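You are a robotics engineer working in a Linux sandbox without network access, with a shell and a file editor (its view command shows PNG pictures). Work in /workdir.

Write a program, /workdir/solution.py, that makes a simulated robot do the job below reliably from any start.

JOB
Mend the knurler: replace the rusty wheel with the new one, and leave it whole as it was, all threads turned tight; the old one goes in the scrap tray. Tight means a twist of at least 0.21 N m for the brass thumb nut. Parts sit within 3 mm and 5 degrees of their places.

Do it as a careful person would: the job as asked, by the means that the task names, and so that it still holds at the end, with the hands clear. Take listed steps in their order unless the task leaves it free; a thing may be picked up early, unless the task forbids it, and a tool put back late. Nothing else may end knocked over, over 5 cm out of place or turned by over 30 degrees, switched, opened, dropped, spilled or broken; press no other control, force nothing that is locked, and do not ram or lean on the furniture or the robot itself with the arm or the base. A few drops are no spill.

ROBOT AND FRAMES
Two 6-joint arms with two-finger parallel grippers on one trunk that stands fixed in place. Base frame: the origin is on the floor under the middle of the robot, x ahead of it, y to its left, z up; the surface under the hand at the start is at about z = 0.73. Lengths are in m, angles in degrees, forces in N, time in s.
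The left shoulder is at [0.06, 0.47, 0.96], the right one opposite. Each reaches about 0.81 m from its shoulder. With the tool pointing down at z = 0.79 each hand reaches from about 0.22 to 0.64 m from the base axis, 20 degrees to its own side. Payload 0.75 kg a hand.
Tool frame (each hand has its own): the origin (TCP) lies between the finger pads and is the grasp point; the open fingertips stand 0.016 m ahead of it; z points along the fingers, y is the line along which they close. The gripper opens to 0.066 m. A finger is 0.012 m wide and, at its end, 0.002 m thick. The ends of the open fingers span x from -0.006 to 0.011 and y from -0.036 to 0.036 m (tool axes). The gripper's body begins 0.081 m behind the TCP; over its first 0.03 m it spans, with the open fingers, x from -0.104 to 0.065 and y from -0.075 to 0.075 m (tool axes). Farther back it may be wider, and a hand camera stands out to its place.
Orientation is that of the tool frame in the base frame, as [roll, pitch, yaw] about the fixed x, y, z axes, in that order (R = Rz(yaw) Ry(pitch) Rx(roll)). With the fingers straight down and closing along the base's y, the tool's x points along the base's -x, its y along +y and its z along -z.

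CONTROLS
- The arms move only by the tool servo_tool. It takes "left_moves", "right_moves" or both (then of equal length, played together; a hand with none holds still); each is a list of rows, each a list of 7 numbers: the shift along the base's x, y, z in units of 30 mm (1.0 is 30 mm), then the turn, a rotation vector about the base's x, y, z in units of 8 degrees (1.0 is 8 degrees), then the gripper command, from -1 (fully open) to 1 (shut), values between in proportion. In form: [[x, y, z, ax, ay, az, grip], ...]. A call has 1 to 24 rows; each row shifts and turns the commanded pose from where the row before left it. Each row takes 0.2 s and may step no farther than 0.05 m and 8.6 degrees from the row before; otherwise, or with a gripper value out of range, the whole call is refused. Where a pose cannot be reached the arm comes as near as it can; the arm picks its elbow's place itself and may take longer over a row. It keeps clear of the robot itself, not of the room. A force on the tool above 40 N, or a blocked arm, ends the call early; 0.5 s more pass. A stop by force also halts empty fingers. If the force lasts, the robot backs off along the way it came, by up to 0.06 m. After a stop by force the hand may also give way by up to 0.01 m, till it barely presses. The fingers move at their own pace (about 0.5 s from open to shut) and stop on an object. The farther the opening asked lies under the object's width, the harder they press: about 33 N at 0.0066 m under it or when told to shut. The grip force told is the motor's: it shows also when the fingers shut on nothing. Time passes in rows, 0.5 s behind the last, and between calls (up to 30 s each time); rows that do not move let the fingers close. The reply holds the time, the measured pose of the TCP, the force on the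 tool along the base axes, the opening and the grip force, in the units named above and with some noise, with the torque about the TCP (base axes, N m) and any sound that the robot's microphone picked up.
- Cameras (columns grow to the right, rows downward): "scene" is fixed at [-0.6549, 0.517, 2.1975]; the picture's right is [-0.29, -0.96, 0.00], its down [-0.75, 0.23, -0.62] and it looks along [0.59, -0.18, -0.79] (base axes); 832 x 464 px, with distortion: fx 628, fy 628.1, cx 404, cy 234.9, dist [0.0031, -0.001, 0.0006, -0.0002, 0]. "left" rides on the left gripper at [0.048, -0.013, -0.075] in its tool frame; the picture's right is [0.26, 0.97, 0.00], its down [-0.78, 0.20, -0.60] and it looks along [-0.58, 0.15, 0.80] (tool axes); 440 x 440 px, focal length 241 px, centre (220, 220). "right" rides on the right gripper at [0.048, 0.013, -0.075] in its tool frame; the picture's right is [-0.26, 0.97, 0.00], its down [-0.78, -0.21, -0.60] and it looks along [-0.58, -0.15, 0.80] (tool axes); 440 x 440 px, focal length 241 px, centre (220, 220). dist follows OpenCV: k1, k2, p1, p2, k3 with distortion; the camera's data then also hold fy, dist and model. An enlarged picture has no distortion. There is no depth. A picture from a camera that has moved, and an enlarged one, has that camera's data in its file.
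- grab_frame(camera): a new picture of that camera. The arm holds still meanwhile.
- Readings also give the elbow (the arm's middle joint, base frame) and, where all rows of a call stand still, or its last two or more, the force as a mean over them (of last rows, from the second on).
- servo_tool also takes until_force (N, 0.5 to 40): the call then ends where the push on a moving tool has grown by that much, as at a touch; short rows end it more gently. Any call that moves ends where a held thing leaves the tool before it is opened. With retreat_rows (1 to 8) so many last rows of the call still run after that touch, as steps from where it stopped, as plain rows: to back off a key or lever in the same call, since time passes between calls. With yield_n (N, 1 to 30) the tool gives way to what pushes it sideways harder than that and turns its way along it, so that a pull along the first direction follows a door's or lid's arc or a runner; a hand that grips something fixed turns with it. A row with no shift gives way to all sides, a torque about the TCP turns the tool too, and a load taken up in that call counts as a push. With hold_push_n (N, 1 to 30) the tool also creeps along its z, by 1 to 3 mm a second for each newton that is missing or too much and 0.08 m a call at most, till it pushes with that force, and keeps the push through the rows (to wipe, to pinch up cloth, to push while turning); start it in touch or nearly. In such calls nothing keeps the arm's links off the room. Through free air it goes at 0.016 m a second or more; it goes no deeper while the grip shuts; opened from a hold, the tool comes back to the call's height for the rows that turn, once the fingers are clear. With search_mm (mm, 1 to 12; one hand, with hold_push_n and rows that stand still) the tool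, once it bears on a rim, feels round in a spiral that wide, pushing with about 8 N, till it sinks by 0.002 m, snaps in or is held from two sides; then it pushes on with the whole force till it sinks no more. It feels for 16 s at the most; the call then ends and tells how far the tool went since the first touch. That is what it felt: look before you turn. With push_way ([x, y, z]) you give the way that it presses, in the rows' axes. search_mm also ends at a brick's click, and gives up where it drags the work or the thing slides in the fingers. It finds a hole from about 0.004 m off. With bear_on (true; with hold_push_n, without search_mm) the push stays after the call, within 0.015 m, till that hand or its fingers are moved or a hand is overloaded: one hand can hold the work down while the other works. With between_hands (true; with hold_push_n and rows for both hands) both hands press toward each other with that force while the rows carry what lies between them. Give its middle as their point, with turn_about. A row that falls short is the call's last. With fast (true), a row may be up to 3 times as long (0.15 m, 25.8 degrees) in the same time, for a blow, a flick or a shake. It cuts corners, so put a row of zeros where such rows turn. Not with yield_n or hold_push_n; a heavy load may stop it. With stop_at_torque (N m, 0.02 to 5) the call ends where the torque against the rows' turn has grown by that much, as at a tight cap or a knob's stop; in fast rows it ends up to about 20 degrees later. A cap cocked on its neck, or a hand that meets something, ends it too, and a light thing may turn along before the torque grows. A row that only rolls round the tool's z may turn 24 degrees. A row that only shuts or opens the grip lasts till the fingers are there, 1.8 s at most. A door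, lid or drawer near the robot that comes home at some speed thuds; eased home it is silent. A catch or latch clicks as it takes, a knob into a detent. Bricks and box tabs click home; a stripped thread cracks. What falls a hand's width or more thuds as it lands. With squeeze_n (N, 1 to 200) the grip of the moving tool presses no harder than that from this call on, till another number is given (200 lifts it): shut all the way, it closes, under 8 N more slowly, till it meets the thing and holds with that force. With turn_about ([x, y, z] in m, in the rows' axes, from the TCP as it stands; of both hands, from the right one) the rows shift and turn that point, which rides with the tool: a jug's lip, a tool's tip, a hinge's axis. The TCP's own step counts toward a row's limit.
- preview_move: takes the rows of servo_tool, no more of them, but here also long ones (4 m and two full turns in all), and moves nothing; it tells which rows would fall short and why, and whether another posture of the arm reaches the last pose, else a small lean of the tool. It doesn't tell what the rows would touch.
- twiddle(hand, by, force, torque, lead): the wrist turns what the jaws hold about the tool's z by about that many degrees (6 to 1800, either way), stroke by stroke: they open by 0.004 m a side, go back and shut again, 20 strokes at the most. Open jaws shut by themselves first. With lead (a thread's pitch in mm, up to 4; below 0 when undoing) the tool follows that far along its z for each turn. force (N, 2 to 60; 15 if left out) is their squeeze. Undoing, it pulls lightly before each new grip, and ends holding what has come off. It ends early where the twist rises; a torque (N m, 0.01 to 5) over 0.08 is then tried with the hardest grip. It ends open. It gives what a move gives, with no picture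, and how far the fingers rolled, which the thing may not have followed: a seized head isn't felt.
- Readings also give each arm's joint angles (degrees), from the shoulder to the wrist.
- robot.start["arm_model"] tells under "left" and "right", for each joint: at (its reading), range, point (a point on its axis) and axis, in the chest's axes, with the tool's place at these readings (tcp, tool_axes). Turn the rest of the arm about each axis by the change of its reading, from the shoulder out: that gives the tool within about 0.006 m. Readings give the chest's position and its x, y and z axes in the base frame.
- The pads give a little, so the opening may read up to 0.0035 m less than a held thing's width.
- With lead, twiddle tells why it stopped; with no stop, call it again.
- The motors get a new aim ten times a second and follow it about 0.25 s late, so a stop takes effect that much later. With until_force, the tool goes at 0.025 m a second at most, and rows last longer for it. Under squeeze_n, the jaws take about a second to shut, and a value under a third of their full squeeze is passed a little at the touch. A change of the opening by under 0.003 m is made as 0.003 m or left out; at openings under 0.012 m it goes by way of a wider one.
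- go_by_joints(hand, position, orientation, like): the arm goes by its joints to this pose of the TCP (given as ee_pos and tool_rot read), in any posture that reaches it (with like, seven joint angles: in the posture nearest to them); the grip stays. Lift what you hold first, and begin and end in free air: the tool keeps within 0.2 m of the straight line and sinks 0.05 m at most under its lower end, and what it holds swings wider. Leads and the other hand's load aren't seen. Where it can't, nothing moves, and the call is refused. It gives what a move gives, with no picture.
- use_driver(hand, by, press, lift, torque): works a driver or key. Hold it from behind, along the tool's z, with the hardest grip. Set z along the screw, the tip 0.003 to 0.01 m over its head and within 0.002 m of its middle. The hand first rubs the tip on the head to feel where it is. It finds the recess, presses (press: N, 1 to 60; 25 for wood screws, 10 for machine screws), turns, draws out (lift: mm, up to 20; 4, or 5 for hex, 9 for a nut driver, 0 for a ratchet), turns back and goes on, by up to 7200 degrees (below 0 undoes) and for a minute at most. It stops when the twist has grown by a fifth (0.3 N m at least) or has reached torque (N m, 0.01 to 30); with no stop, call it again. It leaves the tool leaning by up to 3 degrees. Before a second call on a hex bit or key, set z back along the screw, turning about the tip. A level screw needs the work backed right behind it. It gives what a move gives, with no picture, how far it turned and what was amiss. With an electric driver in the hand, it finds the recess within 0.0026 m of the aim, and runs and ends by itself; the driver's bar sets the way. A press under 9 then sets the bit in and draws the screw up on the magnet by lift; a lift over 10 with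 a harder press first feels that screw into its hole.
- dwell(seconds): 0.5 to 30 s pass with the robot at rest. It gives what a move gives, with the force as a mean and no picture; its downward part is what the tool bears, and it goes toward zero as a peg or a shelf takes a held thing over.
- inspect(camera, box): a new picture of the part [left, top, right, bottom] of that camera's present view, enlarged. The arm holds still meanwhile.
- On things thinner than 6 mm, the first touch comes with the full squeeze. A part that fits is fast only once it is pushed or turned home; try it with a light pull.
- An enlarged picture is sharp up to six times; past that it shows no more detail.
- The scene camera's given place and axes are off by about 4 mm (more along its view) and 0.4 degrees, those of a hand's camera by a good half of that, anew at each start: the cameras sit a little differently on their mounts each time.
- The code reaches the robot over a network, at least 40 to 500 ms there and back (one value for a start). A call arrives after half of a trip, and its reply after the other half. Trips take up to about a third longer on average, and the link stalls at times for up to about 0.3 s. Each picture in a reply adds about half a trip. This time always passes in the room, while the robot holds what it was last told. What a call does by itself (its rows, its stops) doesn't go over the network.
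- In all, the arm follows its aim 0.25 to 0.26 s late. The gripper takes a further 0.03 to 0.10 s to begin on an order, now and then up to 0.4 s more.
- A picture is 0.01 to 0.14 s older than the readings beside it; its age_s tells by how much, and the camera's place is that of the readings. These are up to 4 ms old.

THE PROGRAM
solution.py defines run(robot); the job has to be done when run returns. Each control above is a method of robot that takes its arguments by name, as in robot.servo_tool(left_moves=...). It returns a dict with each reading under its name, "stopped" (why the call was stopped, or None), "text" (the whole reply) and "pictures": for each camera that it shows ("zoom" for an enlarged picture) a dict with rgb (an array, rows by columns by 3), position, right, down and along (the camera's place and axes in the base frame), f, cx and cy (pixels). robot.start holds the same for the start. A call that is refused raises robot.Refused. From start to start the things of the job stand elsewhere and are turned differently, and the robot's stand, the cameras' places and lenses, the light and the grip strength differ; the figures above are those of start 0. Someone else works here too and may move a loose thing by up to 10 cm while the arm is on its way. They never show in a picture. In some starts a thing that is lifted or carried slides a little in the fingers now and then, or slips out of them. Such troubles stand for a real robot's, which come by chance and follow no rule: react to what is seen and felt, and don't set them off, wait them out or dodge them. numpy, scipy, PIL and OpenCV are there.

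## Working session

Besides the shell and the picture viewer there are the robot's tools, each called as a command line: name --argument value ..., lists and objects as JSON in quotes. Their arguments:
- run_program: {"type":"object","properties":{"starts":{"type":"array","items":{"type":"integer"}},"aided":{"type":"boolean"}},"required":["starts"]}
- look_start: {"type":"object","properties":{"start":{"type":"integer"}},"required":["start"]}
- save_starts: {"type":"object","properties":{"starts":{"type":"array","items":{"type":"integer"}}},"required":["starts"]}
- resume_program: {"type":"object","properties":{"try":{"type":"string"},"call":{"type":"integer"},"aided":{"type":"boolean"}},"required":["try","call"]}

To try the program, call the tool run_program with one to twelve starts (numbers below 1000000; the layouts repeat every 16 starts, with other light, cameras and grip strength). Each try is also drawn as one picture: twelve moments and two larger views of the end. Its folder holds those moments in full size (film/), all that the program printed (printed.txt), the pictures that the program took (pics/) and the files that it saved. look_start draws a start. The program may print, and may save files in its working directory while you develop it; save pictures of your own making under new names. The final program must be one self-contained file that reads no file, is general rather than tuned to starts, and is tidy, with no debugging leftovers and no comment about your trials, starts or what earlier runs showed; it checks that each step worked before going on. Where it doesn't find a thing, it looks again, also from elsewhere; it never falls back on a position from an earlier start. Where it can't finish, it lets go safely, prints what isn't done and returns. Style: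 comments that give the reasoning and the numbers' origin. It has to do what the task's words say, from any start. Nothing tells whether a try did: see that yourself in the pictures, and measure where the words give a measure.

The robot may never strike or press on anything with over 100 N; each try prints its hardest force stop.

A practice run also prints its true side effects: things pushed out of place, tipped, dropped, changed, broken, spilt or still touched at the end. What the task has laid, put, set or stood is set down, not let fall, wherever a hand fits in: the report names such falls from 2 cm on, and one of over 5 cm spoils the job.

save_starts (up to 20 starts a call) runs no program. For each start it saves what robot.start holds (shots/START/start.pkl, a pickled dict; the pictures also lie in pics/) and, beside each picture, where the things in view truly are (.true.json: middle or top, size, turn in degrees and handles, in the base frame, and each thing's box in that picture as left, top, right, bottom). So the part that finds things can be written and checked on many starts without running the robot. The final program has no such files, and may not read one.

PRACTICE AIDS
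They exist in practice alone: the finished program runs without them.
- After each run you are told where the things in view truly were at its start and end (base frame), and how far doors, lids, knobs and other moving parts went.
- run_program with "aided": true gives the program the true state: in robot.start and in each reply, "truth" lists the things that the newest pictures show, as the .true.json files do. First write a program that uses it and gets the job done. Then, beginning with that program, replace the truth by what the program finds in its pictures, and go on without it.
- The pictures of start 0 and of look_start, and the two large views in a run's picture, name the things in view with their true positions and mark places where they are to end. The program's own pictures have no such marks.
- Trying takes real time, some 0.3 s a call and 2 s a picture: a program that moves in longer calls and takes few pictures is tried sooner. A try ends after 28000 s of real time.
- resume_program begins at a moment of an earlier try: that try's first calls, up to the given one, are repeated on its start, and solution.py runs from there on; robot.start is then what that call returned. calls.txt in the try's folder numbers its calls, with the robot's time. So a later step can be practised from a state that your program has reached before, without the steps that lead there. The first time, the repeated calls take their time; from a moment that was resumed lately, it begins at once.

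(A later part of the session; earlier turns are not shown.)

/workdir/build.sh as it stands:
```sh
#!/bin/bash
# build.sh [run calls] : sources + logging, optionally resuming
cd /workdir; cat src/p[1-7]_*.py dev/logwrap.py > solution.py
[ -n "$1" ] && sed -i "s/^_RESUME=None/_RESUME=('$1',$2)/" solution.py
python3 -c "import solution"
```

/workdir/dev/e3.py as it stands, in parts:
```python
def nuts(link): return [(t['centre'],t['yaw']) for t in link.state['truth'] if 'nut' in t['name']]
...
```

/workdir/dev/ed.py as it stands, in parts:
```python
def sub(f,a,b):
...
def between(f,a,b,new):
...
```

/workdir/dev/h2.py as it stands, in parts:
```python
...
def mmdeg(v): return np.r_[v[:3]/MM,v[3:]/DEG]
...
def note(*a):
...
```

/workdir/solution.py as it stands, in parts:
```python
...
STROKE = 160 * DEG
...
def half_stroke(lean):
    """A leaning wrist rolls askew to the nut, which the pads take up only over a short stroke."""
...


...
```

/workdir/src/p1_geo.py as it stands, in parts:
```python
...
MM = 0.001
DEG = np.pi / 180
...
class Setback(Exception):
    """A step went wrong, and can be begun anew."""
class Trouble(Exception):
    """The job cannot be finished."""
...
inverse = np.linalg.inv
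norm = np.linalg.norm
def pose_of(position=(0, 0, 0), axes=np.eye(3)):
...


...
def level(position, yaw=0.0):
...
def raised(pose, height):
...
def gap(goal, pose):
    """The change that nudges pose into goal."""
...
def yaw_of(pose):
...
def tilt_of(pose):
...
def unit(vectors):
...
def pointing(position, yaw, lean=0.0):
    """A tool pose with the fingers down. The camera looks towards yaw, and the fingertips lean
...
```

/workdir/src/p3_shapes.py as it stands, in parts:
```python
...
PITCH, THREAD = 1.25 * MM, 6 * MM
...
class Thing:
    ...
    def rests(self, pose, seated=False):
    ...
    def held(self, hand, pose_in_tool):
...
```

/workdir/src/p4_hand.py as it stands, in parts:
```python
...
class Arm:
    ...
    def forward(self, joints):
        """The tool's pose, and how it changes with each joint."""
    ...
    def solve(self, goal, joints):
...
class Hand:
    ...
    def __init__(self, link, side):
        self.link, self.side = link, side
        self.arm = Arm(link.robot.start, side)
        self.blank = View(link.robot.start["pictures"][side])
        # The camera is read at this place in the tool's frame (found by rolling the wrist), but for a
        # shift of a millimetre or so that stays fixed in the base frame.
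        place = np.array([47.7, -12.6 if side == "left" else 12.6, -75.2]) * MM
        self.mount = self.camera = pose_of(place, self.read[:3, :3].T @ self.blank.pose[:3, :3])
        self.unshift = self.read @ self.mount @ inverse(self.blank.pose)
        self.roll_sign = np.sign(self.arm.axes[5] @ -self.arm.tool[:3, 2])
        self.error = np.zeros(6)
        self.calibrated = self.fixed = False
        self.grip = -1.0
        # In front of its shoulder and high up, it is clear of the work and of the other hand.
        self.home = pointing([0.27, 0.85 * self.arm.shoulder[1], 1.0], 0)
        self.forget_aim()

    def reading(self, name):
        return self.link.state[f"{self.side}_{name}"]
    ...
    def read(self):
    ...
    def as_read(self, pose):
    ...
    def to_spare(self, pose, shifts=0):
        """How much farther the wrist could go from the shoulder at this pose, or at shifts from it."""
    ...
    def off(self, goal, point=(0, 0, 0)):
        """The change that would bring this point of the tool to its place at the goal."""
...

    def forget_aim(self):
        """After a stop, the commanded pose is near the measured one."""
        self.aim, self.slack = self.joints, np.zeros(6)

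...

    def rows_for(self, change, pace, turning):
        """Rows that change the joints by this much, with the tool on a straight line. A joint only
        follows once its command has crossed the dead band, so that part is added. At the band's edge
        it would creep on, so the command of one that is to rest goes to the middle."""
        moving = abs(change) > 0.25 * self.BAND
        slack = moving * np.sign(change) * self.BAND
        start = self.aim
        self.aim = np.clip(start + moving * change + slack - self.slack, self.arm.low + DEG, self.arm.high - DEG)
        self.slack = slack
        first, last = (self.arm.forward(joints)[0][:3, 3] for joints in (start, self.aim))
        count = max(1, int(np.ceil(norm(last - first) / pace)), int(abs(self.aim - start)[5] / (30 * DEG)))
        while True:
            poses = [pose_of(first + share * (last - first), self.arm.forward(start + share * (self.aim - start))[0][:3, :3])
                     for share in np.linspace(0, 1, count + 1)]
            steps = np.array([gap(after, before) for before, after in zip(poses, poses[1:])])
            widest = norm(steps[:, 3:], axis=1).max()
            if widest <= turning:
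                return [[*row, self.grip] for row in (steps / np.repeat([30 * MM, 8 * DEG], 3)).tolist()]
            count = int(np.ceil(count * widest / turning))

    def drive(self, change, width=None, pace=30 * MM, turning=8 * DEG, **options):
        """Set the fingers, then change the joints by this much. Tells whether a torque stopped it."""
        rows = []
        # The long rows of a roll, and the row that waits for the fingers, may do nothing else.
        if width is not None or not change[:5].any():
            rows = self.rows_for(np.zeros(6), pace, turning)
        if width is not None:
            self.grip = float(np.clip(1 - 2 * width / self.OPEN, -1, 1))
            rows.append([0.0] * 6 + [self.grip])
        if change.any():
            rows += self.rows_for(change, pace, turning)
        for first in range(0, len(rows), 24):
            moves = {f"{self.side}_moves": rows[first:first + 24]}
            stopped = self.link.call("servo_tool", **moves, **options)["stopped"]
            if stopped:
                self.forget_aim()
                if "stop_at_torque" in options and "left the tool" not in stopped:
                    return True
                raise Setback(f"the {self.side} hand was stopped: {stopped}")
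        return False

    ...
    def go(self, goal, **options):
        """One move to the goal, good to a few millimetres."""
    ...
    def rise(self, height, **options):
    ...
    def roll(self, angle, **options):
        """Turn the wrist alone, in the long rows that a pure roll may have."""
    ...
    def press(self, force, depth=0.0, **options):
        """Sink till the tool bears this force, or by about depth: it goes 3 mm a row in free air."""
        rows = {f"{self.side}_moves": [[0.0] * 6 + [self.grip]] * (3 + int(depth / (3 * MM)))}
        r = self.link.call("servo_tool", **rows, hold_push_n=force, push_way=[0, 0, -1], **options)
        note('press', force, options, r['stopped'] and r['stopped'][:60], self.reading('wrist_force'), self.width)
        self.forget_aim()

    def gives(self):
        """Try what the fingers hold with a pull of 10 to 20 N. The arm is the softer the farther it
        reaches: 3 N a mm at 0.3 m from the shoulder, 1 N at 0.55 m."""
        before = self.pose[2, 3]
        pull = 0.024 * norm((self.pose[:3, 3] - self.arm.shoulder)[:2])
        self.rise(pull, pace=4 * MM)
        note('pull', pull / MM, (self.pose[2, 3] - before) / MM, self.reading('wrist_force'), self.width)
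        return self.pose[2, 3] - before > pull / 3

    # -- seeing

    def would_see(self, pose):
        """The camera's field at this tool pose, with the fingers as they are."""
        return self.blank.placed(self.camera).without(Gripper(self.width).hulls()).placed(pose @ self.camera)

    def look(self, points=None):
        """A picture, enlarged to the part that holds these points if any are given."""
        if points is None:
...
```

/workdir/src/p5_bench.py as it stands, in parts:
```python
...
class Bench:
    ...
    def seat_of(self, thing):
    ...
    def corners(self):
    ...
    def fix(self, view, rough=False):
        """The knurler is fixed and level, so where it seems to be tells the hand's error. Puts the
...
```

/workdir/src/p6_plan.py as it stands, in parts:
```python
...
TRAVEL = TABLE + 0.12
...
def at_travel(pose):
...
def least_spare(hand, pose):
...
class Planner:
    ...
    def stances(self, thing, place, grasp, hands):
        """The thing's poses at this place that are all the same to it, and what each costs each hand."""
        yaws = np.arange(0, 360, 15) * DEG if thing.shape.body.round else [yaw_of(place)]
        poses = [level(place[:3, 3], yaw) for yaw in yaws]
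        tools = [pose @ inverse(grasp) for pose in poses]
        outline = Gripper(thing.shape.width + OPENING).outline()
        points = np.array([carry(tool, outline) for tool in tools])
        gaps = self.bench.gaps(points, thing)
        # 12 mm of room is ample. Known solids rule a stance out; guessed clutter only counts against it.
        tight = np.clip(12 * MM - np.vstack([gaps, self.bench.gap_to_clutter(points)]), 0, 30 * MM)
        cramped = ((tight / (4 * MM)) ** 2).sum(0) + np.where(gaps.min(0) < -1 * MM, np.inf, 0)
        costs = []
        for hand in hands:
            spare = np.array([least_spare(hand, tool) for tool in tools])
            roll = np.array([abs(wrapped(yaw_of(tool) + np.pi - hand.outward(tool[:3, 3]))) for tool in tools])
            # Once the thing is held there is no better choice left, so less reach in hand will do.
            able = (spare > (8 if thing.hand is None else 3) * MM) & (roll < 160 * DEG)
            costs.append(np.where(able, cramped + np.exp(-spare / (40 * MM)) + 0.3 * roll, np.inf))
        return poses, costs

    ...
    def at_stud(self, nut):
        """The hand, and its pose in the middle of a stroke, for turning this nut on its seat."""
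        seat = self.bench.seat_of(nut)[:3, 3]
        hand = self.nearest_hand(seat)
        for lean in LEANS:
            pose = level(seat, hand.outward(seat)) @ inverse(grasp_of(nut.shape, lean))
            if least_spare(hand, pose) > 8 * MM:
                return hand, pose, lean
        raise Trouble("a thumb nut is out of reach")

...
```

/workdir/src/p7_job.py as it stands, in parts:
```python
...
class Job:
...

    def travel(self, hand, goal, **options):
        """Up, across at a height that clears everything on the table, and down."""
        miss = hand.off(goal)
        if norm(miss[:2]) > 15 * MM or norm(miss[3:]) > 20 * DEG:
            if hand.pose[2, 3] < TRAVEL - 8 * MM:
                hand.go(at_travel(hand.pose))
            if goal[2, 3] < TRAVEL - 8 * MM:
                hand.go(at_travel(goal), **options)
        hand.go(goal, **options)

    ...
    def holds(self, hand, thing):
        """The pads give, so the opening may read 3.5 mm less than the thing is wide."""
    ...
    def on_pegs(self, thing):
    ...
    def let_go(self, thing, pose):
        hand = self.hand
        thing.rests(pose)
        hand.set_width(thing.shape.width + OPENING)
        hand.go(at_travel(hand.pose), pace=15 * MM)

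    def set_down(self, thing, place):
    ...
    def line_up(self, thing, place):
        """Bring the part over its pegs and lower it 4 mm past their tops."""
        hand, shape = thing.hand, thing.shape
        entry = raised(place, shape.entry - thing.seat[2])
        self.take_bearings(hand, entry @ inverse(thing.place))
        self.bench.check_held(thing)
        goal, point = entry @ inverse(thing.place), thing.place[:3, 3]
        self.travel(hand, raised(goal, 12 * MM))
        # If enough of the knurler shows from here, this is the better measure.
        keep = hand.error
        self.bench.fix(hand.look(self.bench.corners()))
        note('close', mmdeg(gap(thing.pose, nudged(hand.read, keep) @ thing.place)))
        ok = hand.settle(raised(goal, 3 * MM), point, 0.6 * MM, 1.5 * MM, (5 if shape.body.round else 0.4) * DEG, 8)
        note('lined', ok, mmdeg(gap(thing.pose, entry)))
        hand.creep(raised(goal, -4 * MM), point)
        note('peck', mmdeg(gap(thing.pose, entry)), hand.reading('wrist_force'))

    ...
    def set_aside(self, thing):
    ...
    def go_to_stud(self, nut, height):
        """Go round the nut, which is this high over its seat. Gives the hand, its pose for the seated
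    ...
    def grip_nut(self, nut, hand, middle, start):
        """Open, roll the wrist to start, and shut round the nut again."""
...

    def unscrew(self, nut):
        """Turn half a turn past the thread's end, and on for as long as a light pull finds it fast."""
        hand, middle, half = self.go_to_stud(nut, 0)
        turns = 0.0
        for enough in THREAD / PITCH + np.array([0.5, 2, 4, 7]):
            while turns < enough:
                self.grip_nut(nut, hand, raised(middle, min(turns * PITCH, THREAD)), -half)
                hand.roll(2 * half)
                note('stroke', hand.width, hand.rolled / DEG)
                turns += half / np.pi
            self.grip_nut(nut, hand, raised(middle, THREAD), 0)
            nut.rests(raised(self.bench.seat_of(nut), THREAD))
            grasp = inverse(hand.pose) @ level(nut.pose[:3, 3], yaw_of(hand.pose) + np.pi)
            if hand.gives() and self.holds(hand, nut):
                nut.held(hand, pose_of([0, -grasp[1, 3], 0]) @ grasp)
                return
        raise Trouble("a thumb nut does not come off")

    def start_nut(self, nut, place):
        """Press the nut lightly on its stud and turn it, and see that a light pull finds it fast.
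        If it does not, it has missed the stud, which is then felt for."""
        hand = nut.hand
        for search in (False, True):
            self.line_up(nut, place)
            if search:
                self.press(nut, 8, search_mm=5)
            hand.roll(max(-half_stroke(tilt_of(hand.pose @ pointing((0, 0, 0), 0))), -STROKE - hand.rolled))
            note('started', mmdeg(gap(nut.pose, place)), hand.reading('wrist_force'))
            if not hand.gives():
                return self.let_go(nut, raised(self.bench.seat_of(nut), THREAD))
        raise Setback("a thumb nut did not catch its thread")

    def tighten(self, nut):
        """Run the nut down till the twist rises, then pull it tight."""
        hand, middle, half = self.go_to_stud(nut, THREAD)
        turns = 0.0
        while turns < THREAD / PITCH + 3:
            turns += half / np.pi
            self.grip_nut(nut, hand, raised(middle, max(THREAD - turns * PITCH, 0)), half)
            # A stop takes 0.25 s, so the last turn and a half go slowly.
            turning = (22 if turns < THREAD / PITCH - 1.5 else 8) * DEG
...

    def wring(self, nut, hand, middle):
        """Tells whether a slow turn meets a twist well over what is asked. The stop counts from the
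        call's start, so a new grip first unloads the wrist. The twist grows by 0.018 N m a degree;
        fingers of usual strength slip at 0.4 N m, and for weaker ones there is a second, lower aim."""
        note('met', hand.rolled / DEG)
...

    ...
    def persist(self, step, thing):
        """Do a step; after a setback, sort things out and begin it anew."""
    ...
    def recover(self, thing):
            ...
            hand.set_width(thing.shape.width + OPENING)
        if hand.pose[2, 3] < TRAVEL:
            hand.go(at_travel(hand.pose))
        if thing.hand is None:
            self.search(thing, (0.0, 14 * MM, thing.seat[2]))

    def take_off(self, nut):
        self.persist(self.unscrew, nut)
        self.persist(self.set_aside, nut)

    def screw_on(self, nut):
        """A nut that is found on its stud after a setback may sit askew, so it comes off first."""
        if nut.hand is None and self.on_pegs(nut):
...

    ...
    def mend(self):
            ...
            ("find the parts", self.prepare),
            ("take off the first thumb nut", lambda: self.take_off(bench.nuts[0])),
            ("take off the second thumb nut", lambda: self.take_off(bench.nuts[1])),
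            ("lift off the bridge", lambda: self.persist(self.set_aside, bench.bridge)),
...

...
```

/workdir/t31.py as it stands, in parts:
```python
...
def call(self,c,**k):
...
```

```bash
cd /workdir && cat > /tmp/e1.py <<'EOF'
exec(open('dev/ed.py').read())
sub(4,'''        self.home = pointing([0.27, 0.85 * self.arm.shoulder[1], 1.0], 0)
        self.forget_aim()
''','''        self.home = pointing([0.27, 0.85 * self.arm.shoulder[1], 1.0], 0)
        # The commanded joint angles, and how much of them went into the dead bands.
        self.guess_aim(0.0)
''')
between(4,'    def forget_aim(self):','    def rows_for','''    def guess_aim(self, lead):
        """A stop or a press leaves the command unknown: take it to lead the joints as it did before."""
        self.aim, self.slack, self.unsure = self.joints + lead, np.zeros(6), True

    def go_by_joints(self, goal):
        """Afterwards the command is known exactly."""
        joints = self.arm.solve(self.as_read(goal), self.joints)
        pose = self.arm.forward(joints)[0]
        like = np.zeros(7)
        like[self.arm.used] = np.degrees(joints)
        self.link.call("go_by_joints", hand=self.side, position=pose[:3, 3].tolist(), like=like.tolist(),
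                       orientation=Rotation.from_matrix(pose[:3, :3]).as_euler("xyz", degrees=True).tolist())
        self.aim, self.slack, self.unsure = joints, np.zeros(6), False

    def regain_aim(self):
        """In free air, replace a guessed command by a known one: 10 mm higher, since the arm sags by
        that much, and well within reach."""
        if self.unsure:
            pose = raised(self.pose, 10 * MM)
            inward = unit((self.arm.shoulder - pose[:3, 3]) * [1, 1, 0])
            was = self.aim - self.joints
            with suppress(self.link.robot.Refused):
                self.go_by_joints(pose_of(inward * max(0, 20 * MM - self.to_spare(pose))) @ pose)
            note('regain', was / DEG, (self.aim - self.joints) / DEG, mmdeg(self.off(pose)))

''')
sub(4,'''        rows = []
        # The long rows''','''        rows, lead = [], self.aim - self.joints
        # The long rows''')
sub(4,'''            if stopped:
                self.forget_aim()
''','''            if stopped:
                self.guess_aim(lead)
''')
sub(4,'''        r = self.link.call("servo_tool", **rows, hold_push_n''','''        lead = self.aim - self.joints
        r = self.link.call("servo_tool", **rows, hold_push_n''')
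sub(4,'''self.width)
        self.forget_aim()
''','''self.width)
        self.guess_aim(lead)
''')
between(4,'    def gives(self):','    # -- seeing','''    def gives(self):
        """Try what the fingers hold with a pull of 10 to 20 N. The arm is the softer the farther it
        reaches: 3 N a mm at 0.3 m from the shoulder, 1 N at 0.55 m. Play in the joints and the pads
        can leave the answer unclear; a little more then tells."""
        whole = 0.024 * norm((self.pose[:3, 3] - self.arm.shoulder)[:2])
        for pull in (whole, whole / 3):
            before = self.pose[2, 3]
            self.rise(pull, pace=4 * MM)
            followed = (self.pose[2, 3] - before) / pull
            note('pull', pull / MM, followed, self.reading('wrist_force'), self.width)
            if not 0.2 < followed < 0.5:
                break
        return followed > 0.4

''')
sub(7,'''        miss = hand.off(goal)
        if norm(miss[:2]) > 15 * MM or norm(miss[3:]) > 20 * DEG:
            if hand.pose[2, 3] < TRAVEL - 8 * MM:
                hand.go(at_travel(hand.pose))
''','''        miss = hand.off(goal)
        if norm(miss[:2]) > 15 * MM or norm(miss[3:]) > 20 * DEG:
            self.come_up(hand)
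''')
sub(7,'''    def travel(self, hand, goal, **options):''','''    def come_up(self, hand, **options):
        if hand.pose[2, 3] < TRAVEL - 8 * MM:
            hand.go(at_travel(hand.pose), **options)
        hand.regain_aim()

    def travel(self, hand, goal, **options):''')
sub(7,'''        hand.go(at_travel(hand.pose), pace=15 * MM)
''','''        self.come_up(hand, pace=15 * MM)
''')
sub(7,'''        if hand.pose[2, 3] < TRAVEL:
            hand.go(at_travel(hand.pose))
        if thing.hand is None:
            self.search''','''        self.come_up(hand)
        if thing.hand is None:
            self.search''')
between(7,'        # If enough of the knurler shows from here','        ok = hand.settle','''        # If enough of the knurler shows from here, this is the better measure. The arm may sway as a
        # picture is taken, so one that moves the part by much is checked by another.
        for _ in range(3):
            before = thing.pose
            self.bench.fix(hand.look(self.bench.corners()))
            note('close', mmdeg(gap(thing.pose, before)))
            if norm(gap(thing.pose, before)[:2]) < 1.5 * MM:
                break
''')
between(7,'    def unscrew(self, nut):','    def wring','''    def unscrew(self, nut):
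        """Turn half a turn past the thread's end, and on for as long as a light pull finds it fast.
        A nut that was left part way may be loose already, so it is tried at once."""
        seat = self.bench.seat_of(nut)
        turns = np.clip(gap(nut.pose, seat)[2], 0, THREAD) / PITCH
        trials = [0.0] * (not nut.seated) + [THREAD / PITCH + more for more in (0.5, 2, 4, 7)]
        hand, middle, half = self.go_to_stud(nut, turns * PITCH)
        for enough in trials:
            while turns < enough:
                self.grip_nut(nut, hand, raised(middle, min(turns * PITCH, THREAD)), -half)
                hand.roll(2 * half)
                note('stroke', hand.width, hand.rolled / DEG)
                turns += half / np.pi
            height = min(turns * PITCH, THREAD)
            self.grip_nut(nut, hand, raised(middle, height), 0)
            nut.rests(raised(seat, height))
            grasp = inverse(hand.pose) @ level(nut.pose[:3, 3], yaw_of(hand.pose) + np.pi)
            if hand.gives() and self.holds(hand, nut):
                return nut.held(hand, pose_of([0, -grasp[1, 3], 0]) @ grasp)
        raise Trouble("a thumb nut does not come off")

    def start_nut(self, nut, place):
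        """Press the nut lightly on its stud and turn it, and see that a light pull finds it fast."""
        hand = nut.hand
        self.line_up(nut, place)
        hand.roll(max(-half_stroke(tilt_of(hand.pose @ pointing((0, 0, 0), 0))), -STROKE - hand.rolled))
        note('started', mmdeg(gap(nut.pose, place)), hand.reading('wrist_force'))
        if hand.gives():
            raise Setback("a thumb nut did not catch its thread")
        self.let_go(nut, raised(self.bench.seat_of(nut), THREAD))

    def tighten(self, nut):
        """Run the nut down till the twist rises or the thread is used up, then pull it tight."""
        hand, middle, half = self.go_to_stud(nut, THREAD)
        left = THREAD / PITCH
        while left > -3:
            left -= half / np.pi
            self.grip_nut(nut, hand, raised(middle, max(left * PITCH, 0)), half)
            # A stop takes 0.25 s, so the last turn and a half go slowly.
            met = hand.roll(-2 * half, turning=(22 if left > 1.5 else 8) * DEG, stop_at_torque=0.12)
            note('stroke', met, left, hand.width, hand.rolled / DEG)
            if (met or left < -0.5) and self.wring(nut, hand, middle):
                return self.let_go(nut, self.bench.seat_of(nut))
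        raise Setback("a thumb nut does not get tight")

''')
between(7,'    def take_off(self, nut):','    def screw_on','''    def take_off(self, nut):
        if nut.hand is None and self.on_pegs(nut):
            self.unscrew(nut)
        self.set_aside(nut)

''')
sub(7,'lambda: self.take_off(bench.nuts[0])','lambda: self.persist(self.take_off, bench.nuts[0])')
sub(7,'lambda: self.take_off(bench.nuts[1])','lambda: self.persist(self.take_off, bench.nuts[1])')
sub(6,'''            if least_spare(hand, pose) > 8 * MM:''','''            if least_spare(hand, pose) > (8 if lean else 15) * MM:''')
sub(6,'''            costs.append(np.where(able, cramped + np.exp(-spare / (40 * MM)) + 0.3 * roll, np.inf))''',
'''            # The nearer the arm is to straight, the less finely it moves.
            stretched = np.exp(-spare / (40 * MM)) + 3 * np.exp(-spare / (12 * MM))
            costs.append(np.where(able, cramped + stretched + 0.3 * roll, np.inf))''')
EOF
python3 /tmp/e1.py && grep -n forget_aim src/*.py; ./build.sh && echo ok; cat summ.py | head -40
```

```text
ok
import json,pickle,numpy as np
from PIL import Image
for s in range(16):
    t=json.load(open(f'shots/{s}/pics/000_scene.true.json'))
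    d=pickle.load(open(f'shots/{s}/start.pkl','rb'))
    print('---',s, d['left_ee_pos'],d['right_ee_pos'],d['pictures']['scene']['position'], d['chest position'])
    for th in t['things']:
        if any(k in th['name'] for k in ['sample','plug']): continue
        print('   ',th['name'],th.get('centre',th.get('top')),th.get('size'),th.get('yaw'), 'box' in th)
ims=[pickle.load(open(f'shots/{s}/start.pkl','rb'))['pictures']['scene']['rgb'] for s in range(16)]
for k in range(4):
    a=np.vstack([np.hstack(ims[4*k:4*k+2]),np.hstack(ims[4*k+2:4*k+4])])
    Image.fromarray(a).save(f'pics/scenes{k}.png')
```

```bash
cd /workdir && rm -rf old/src_025 && cp -r src old/src_025
```

```text
(no output)
```

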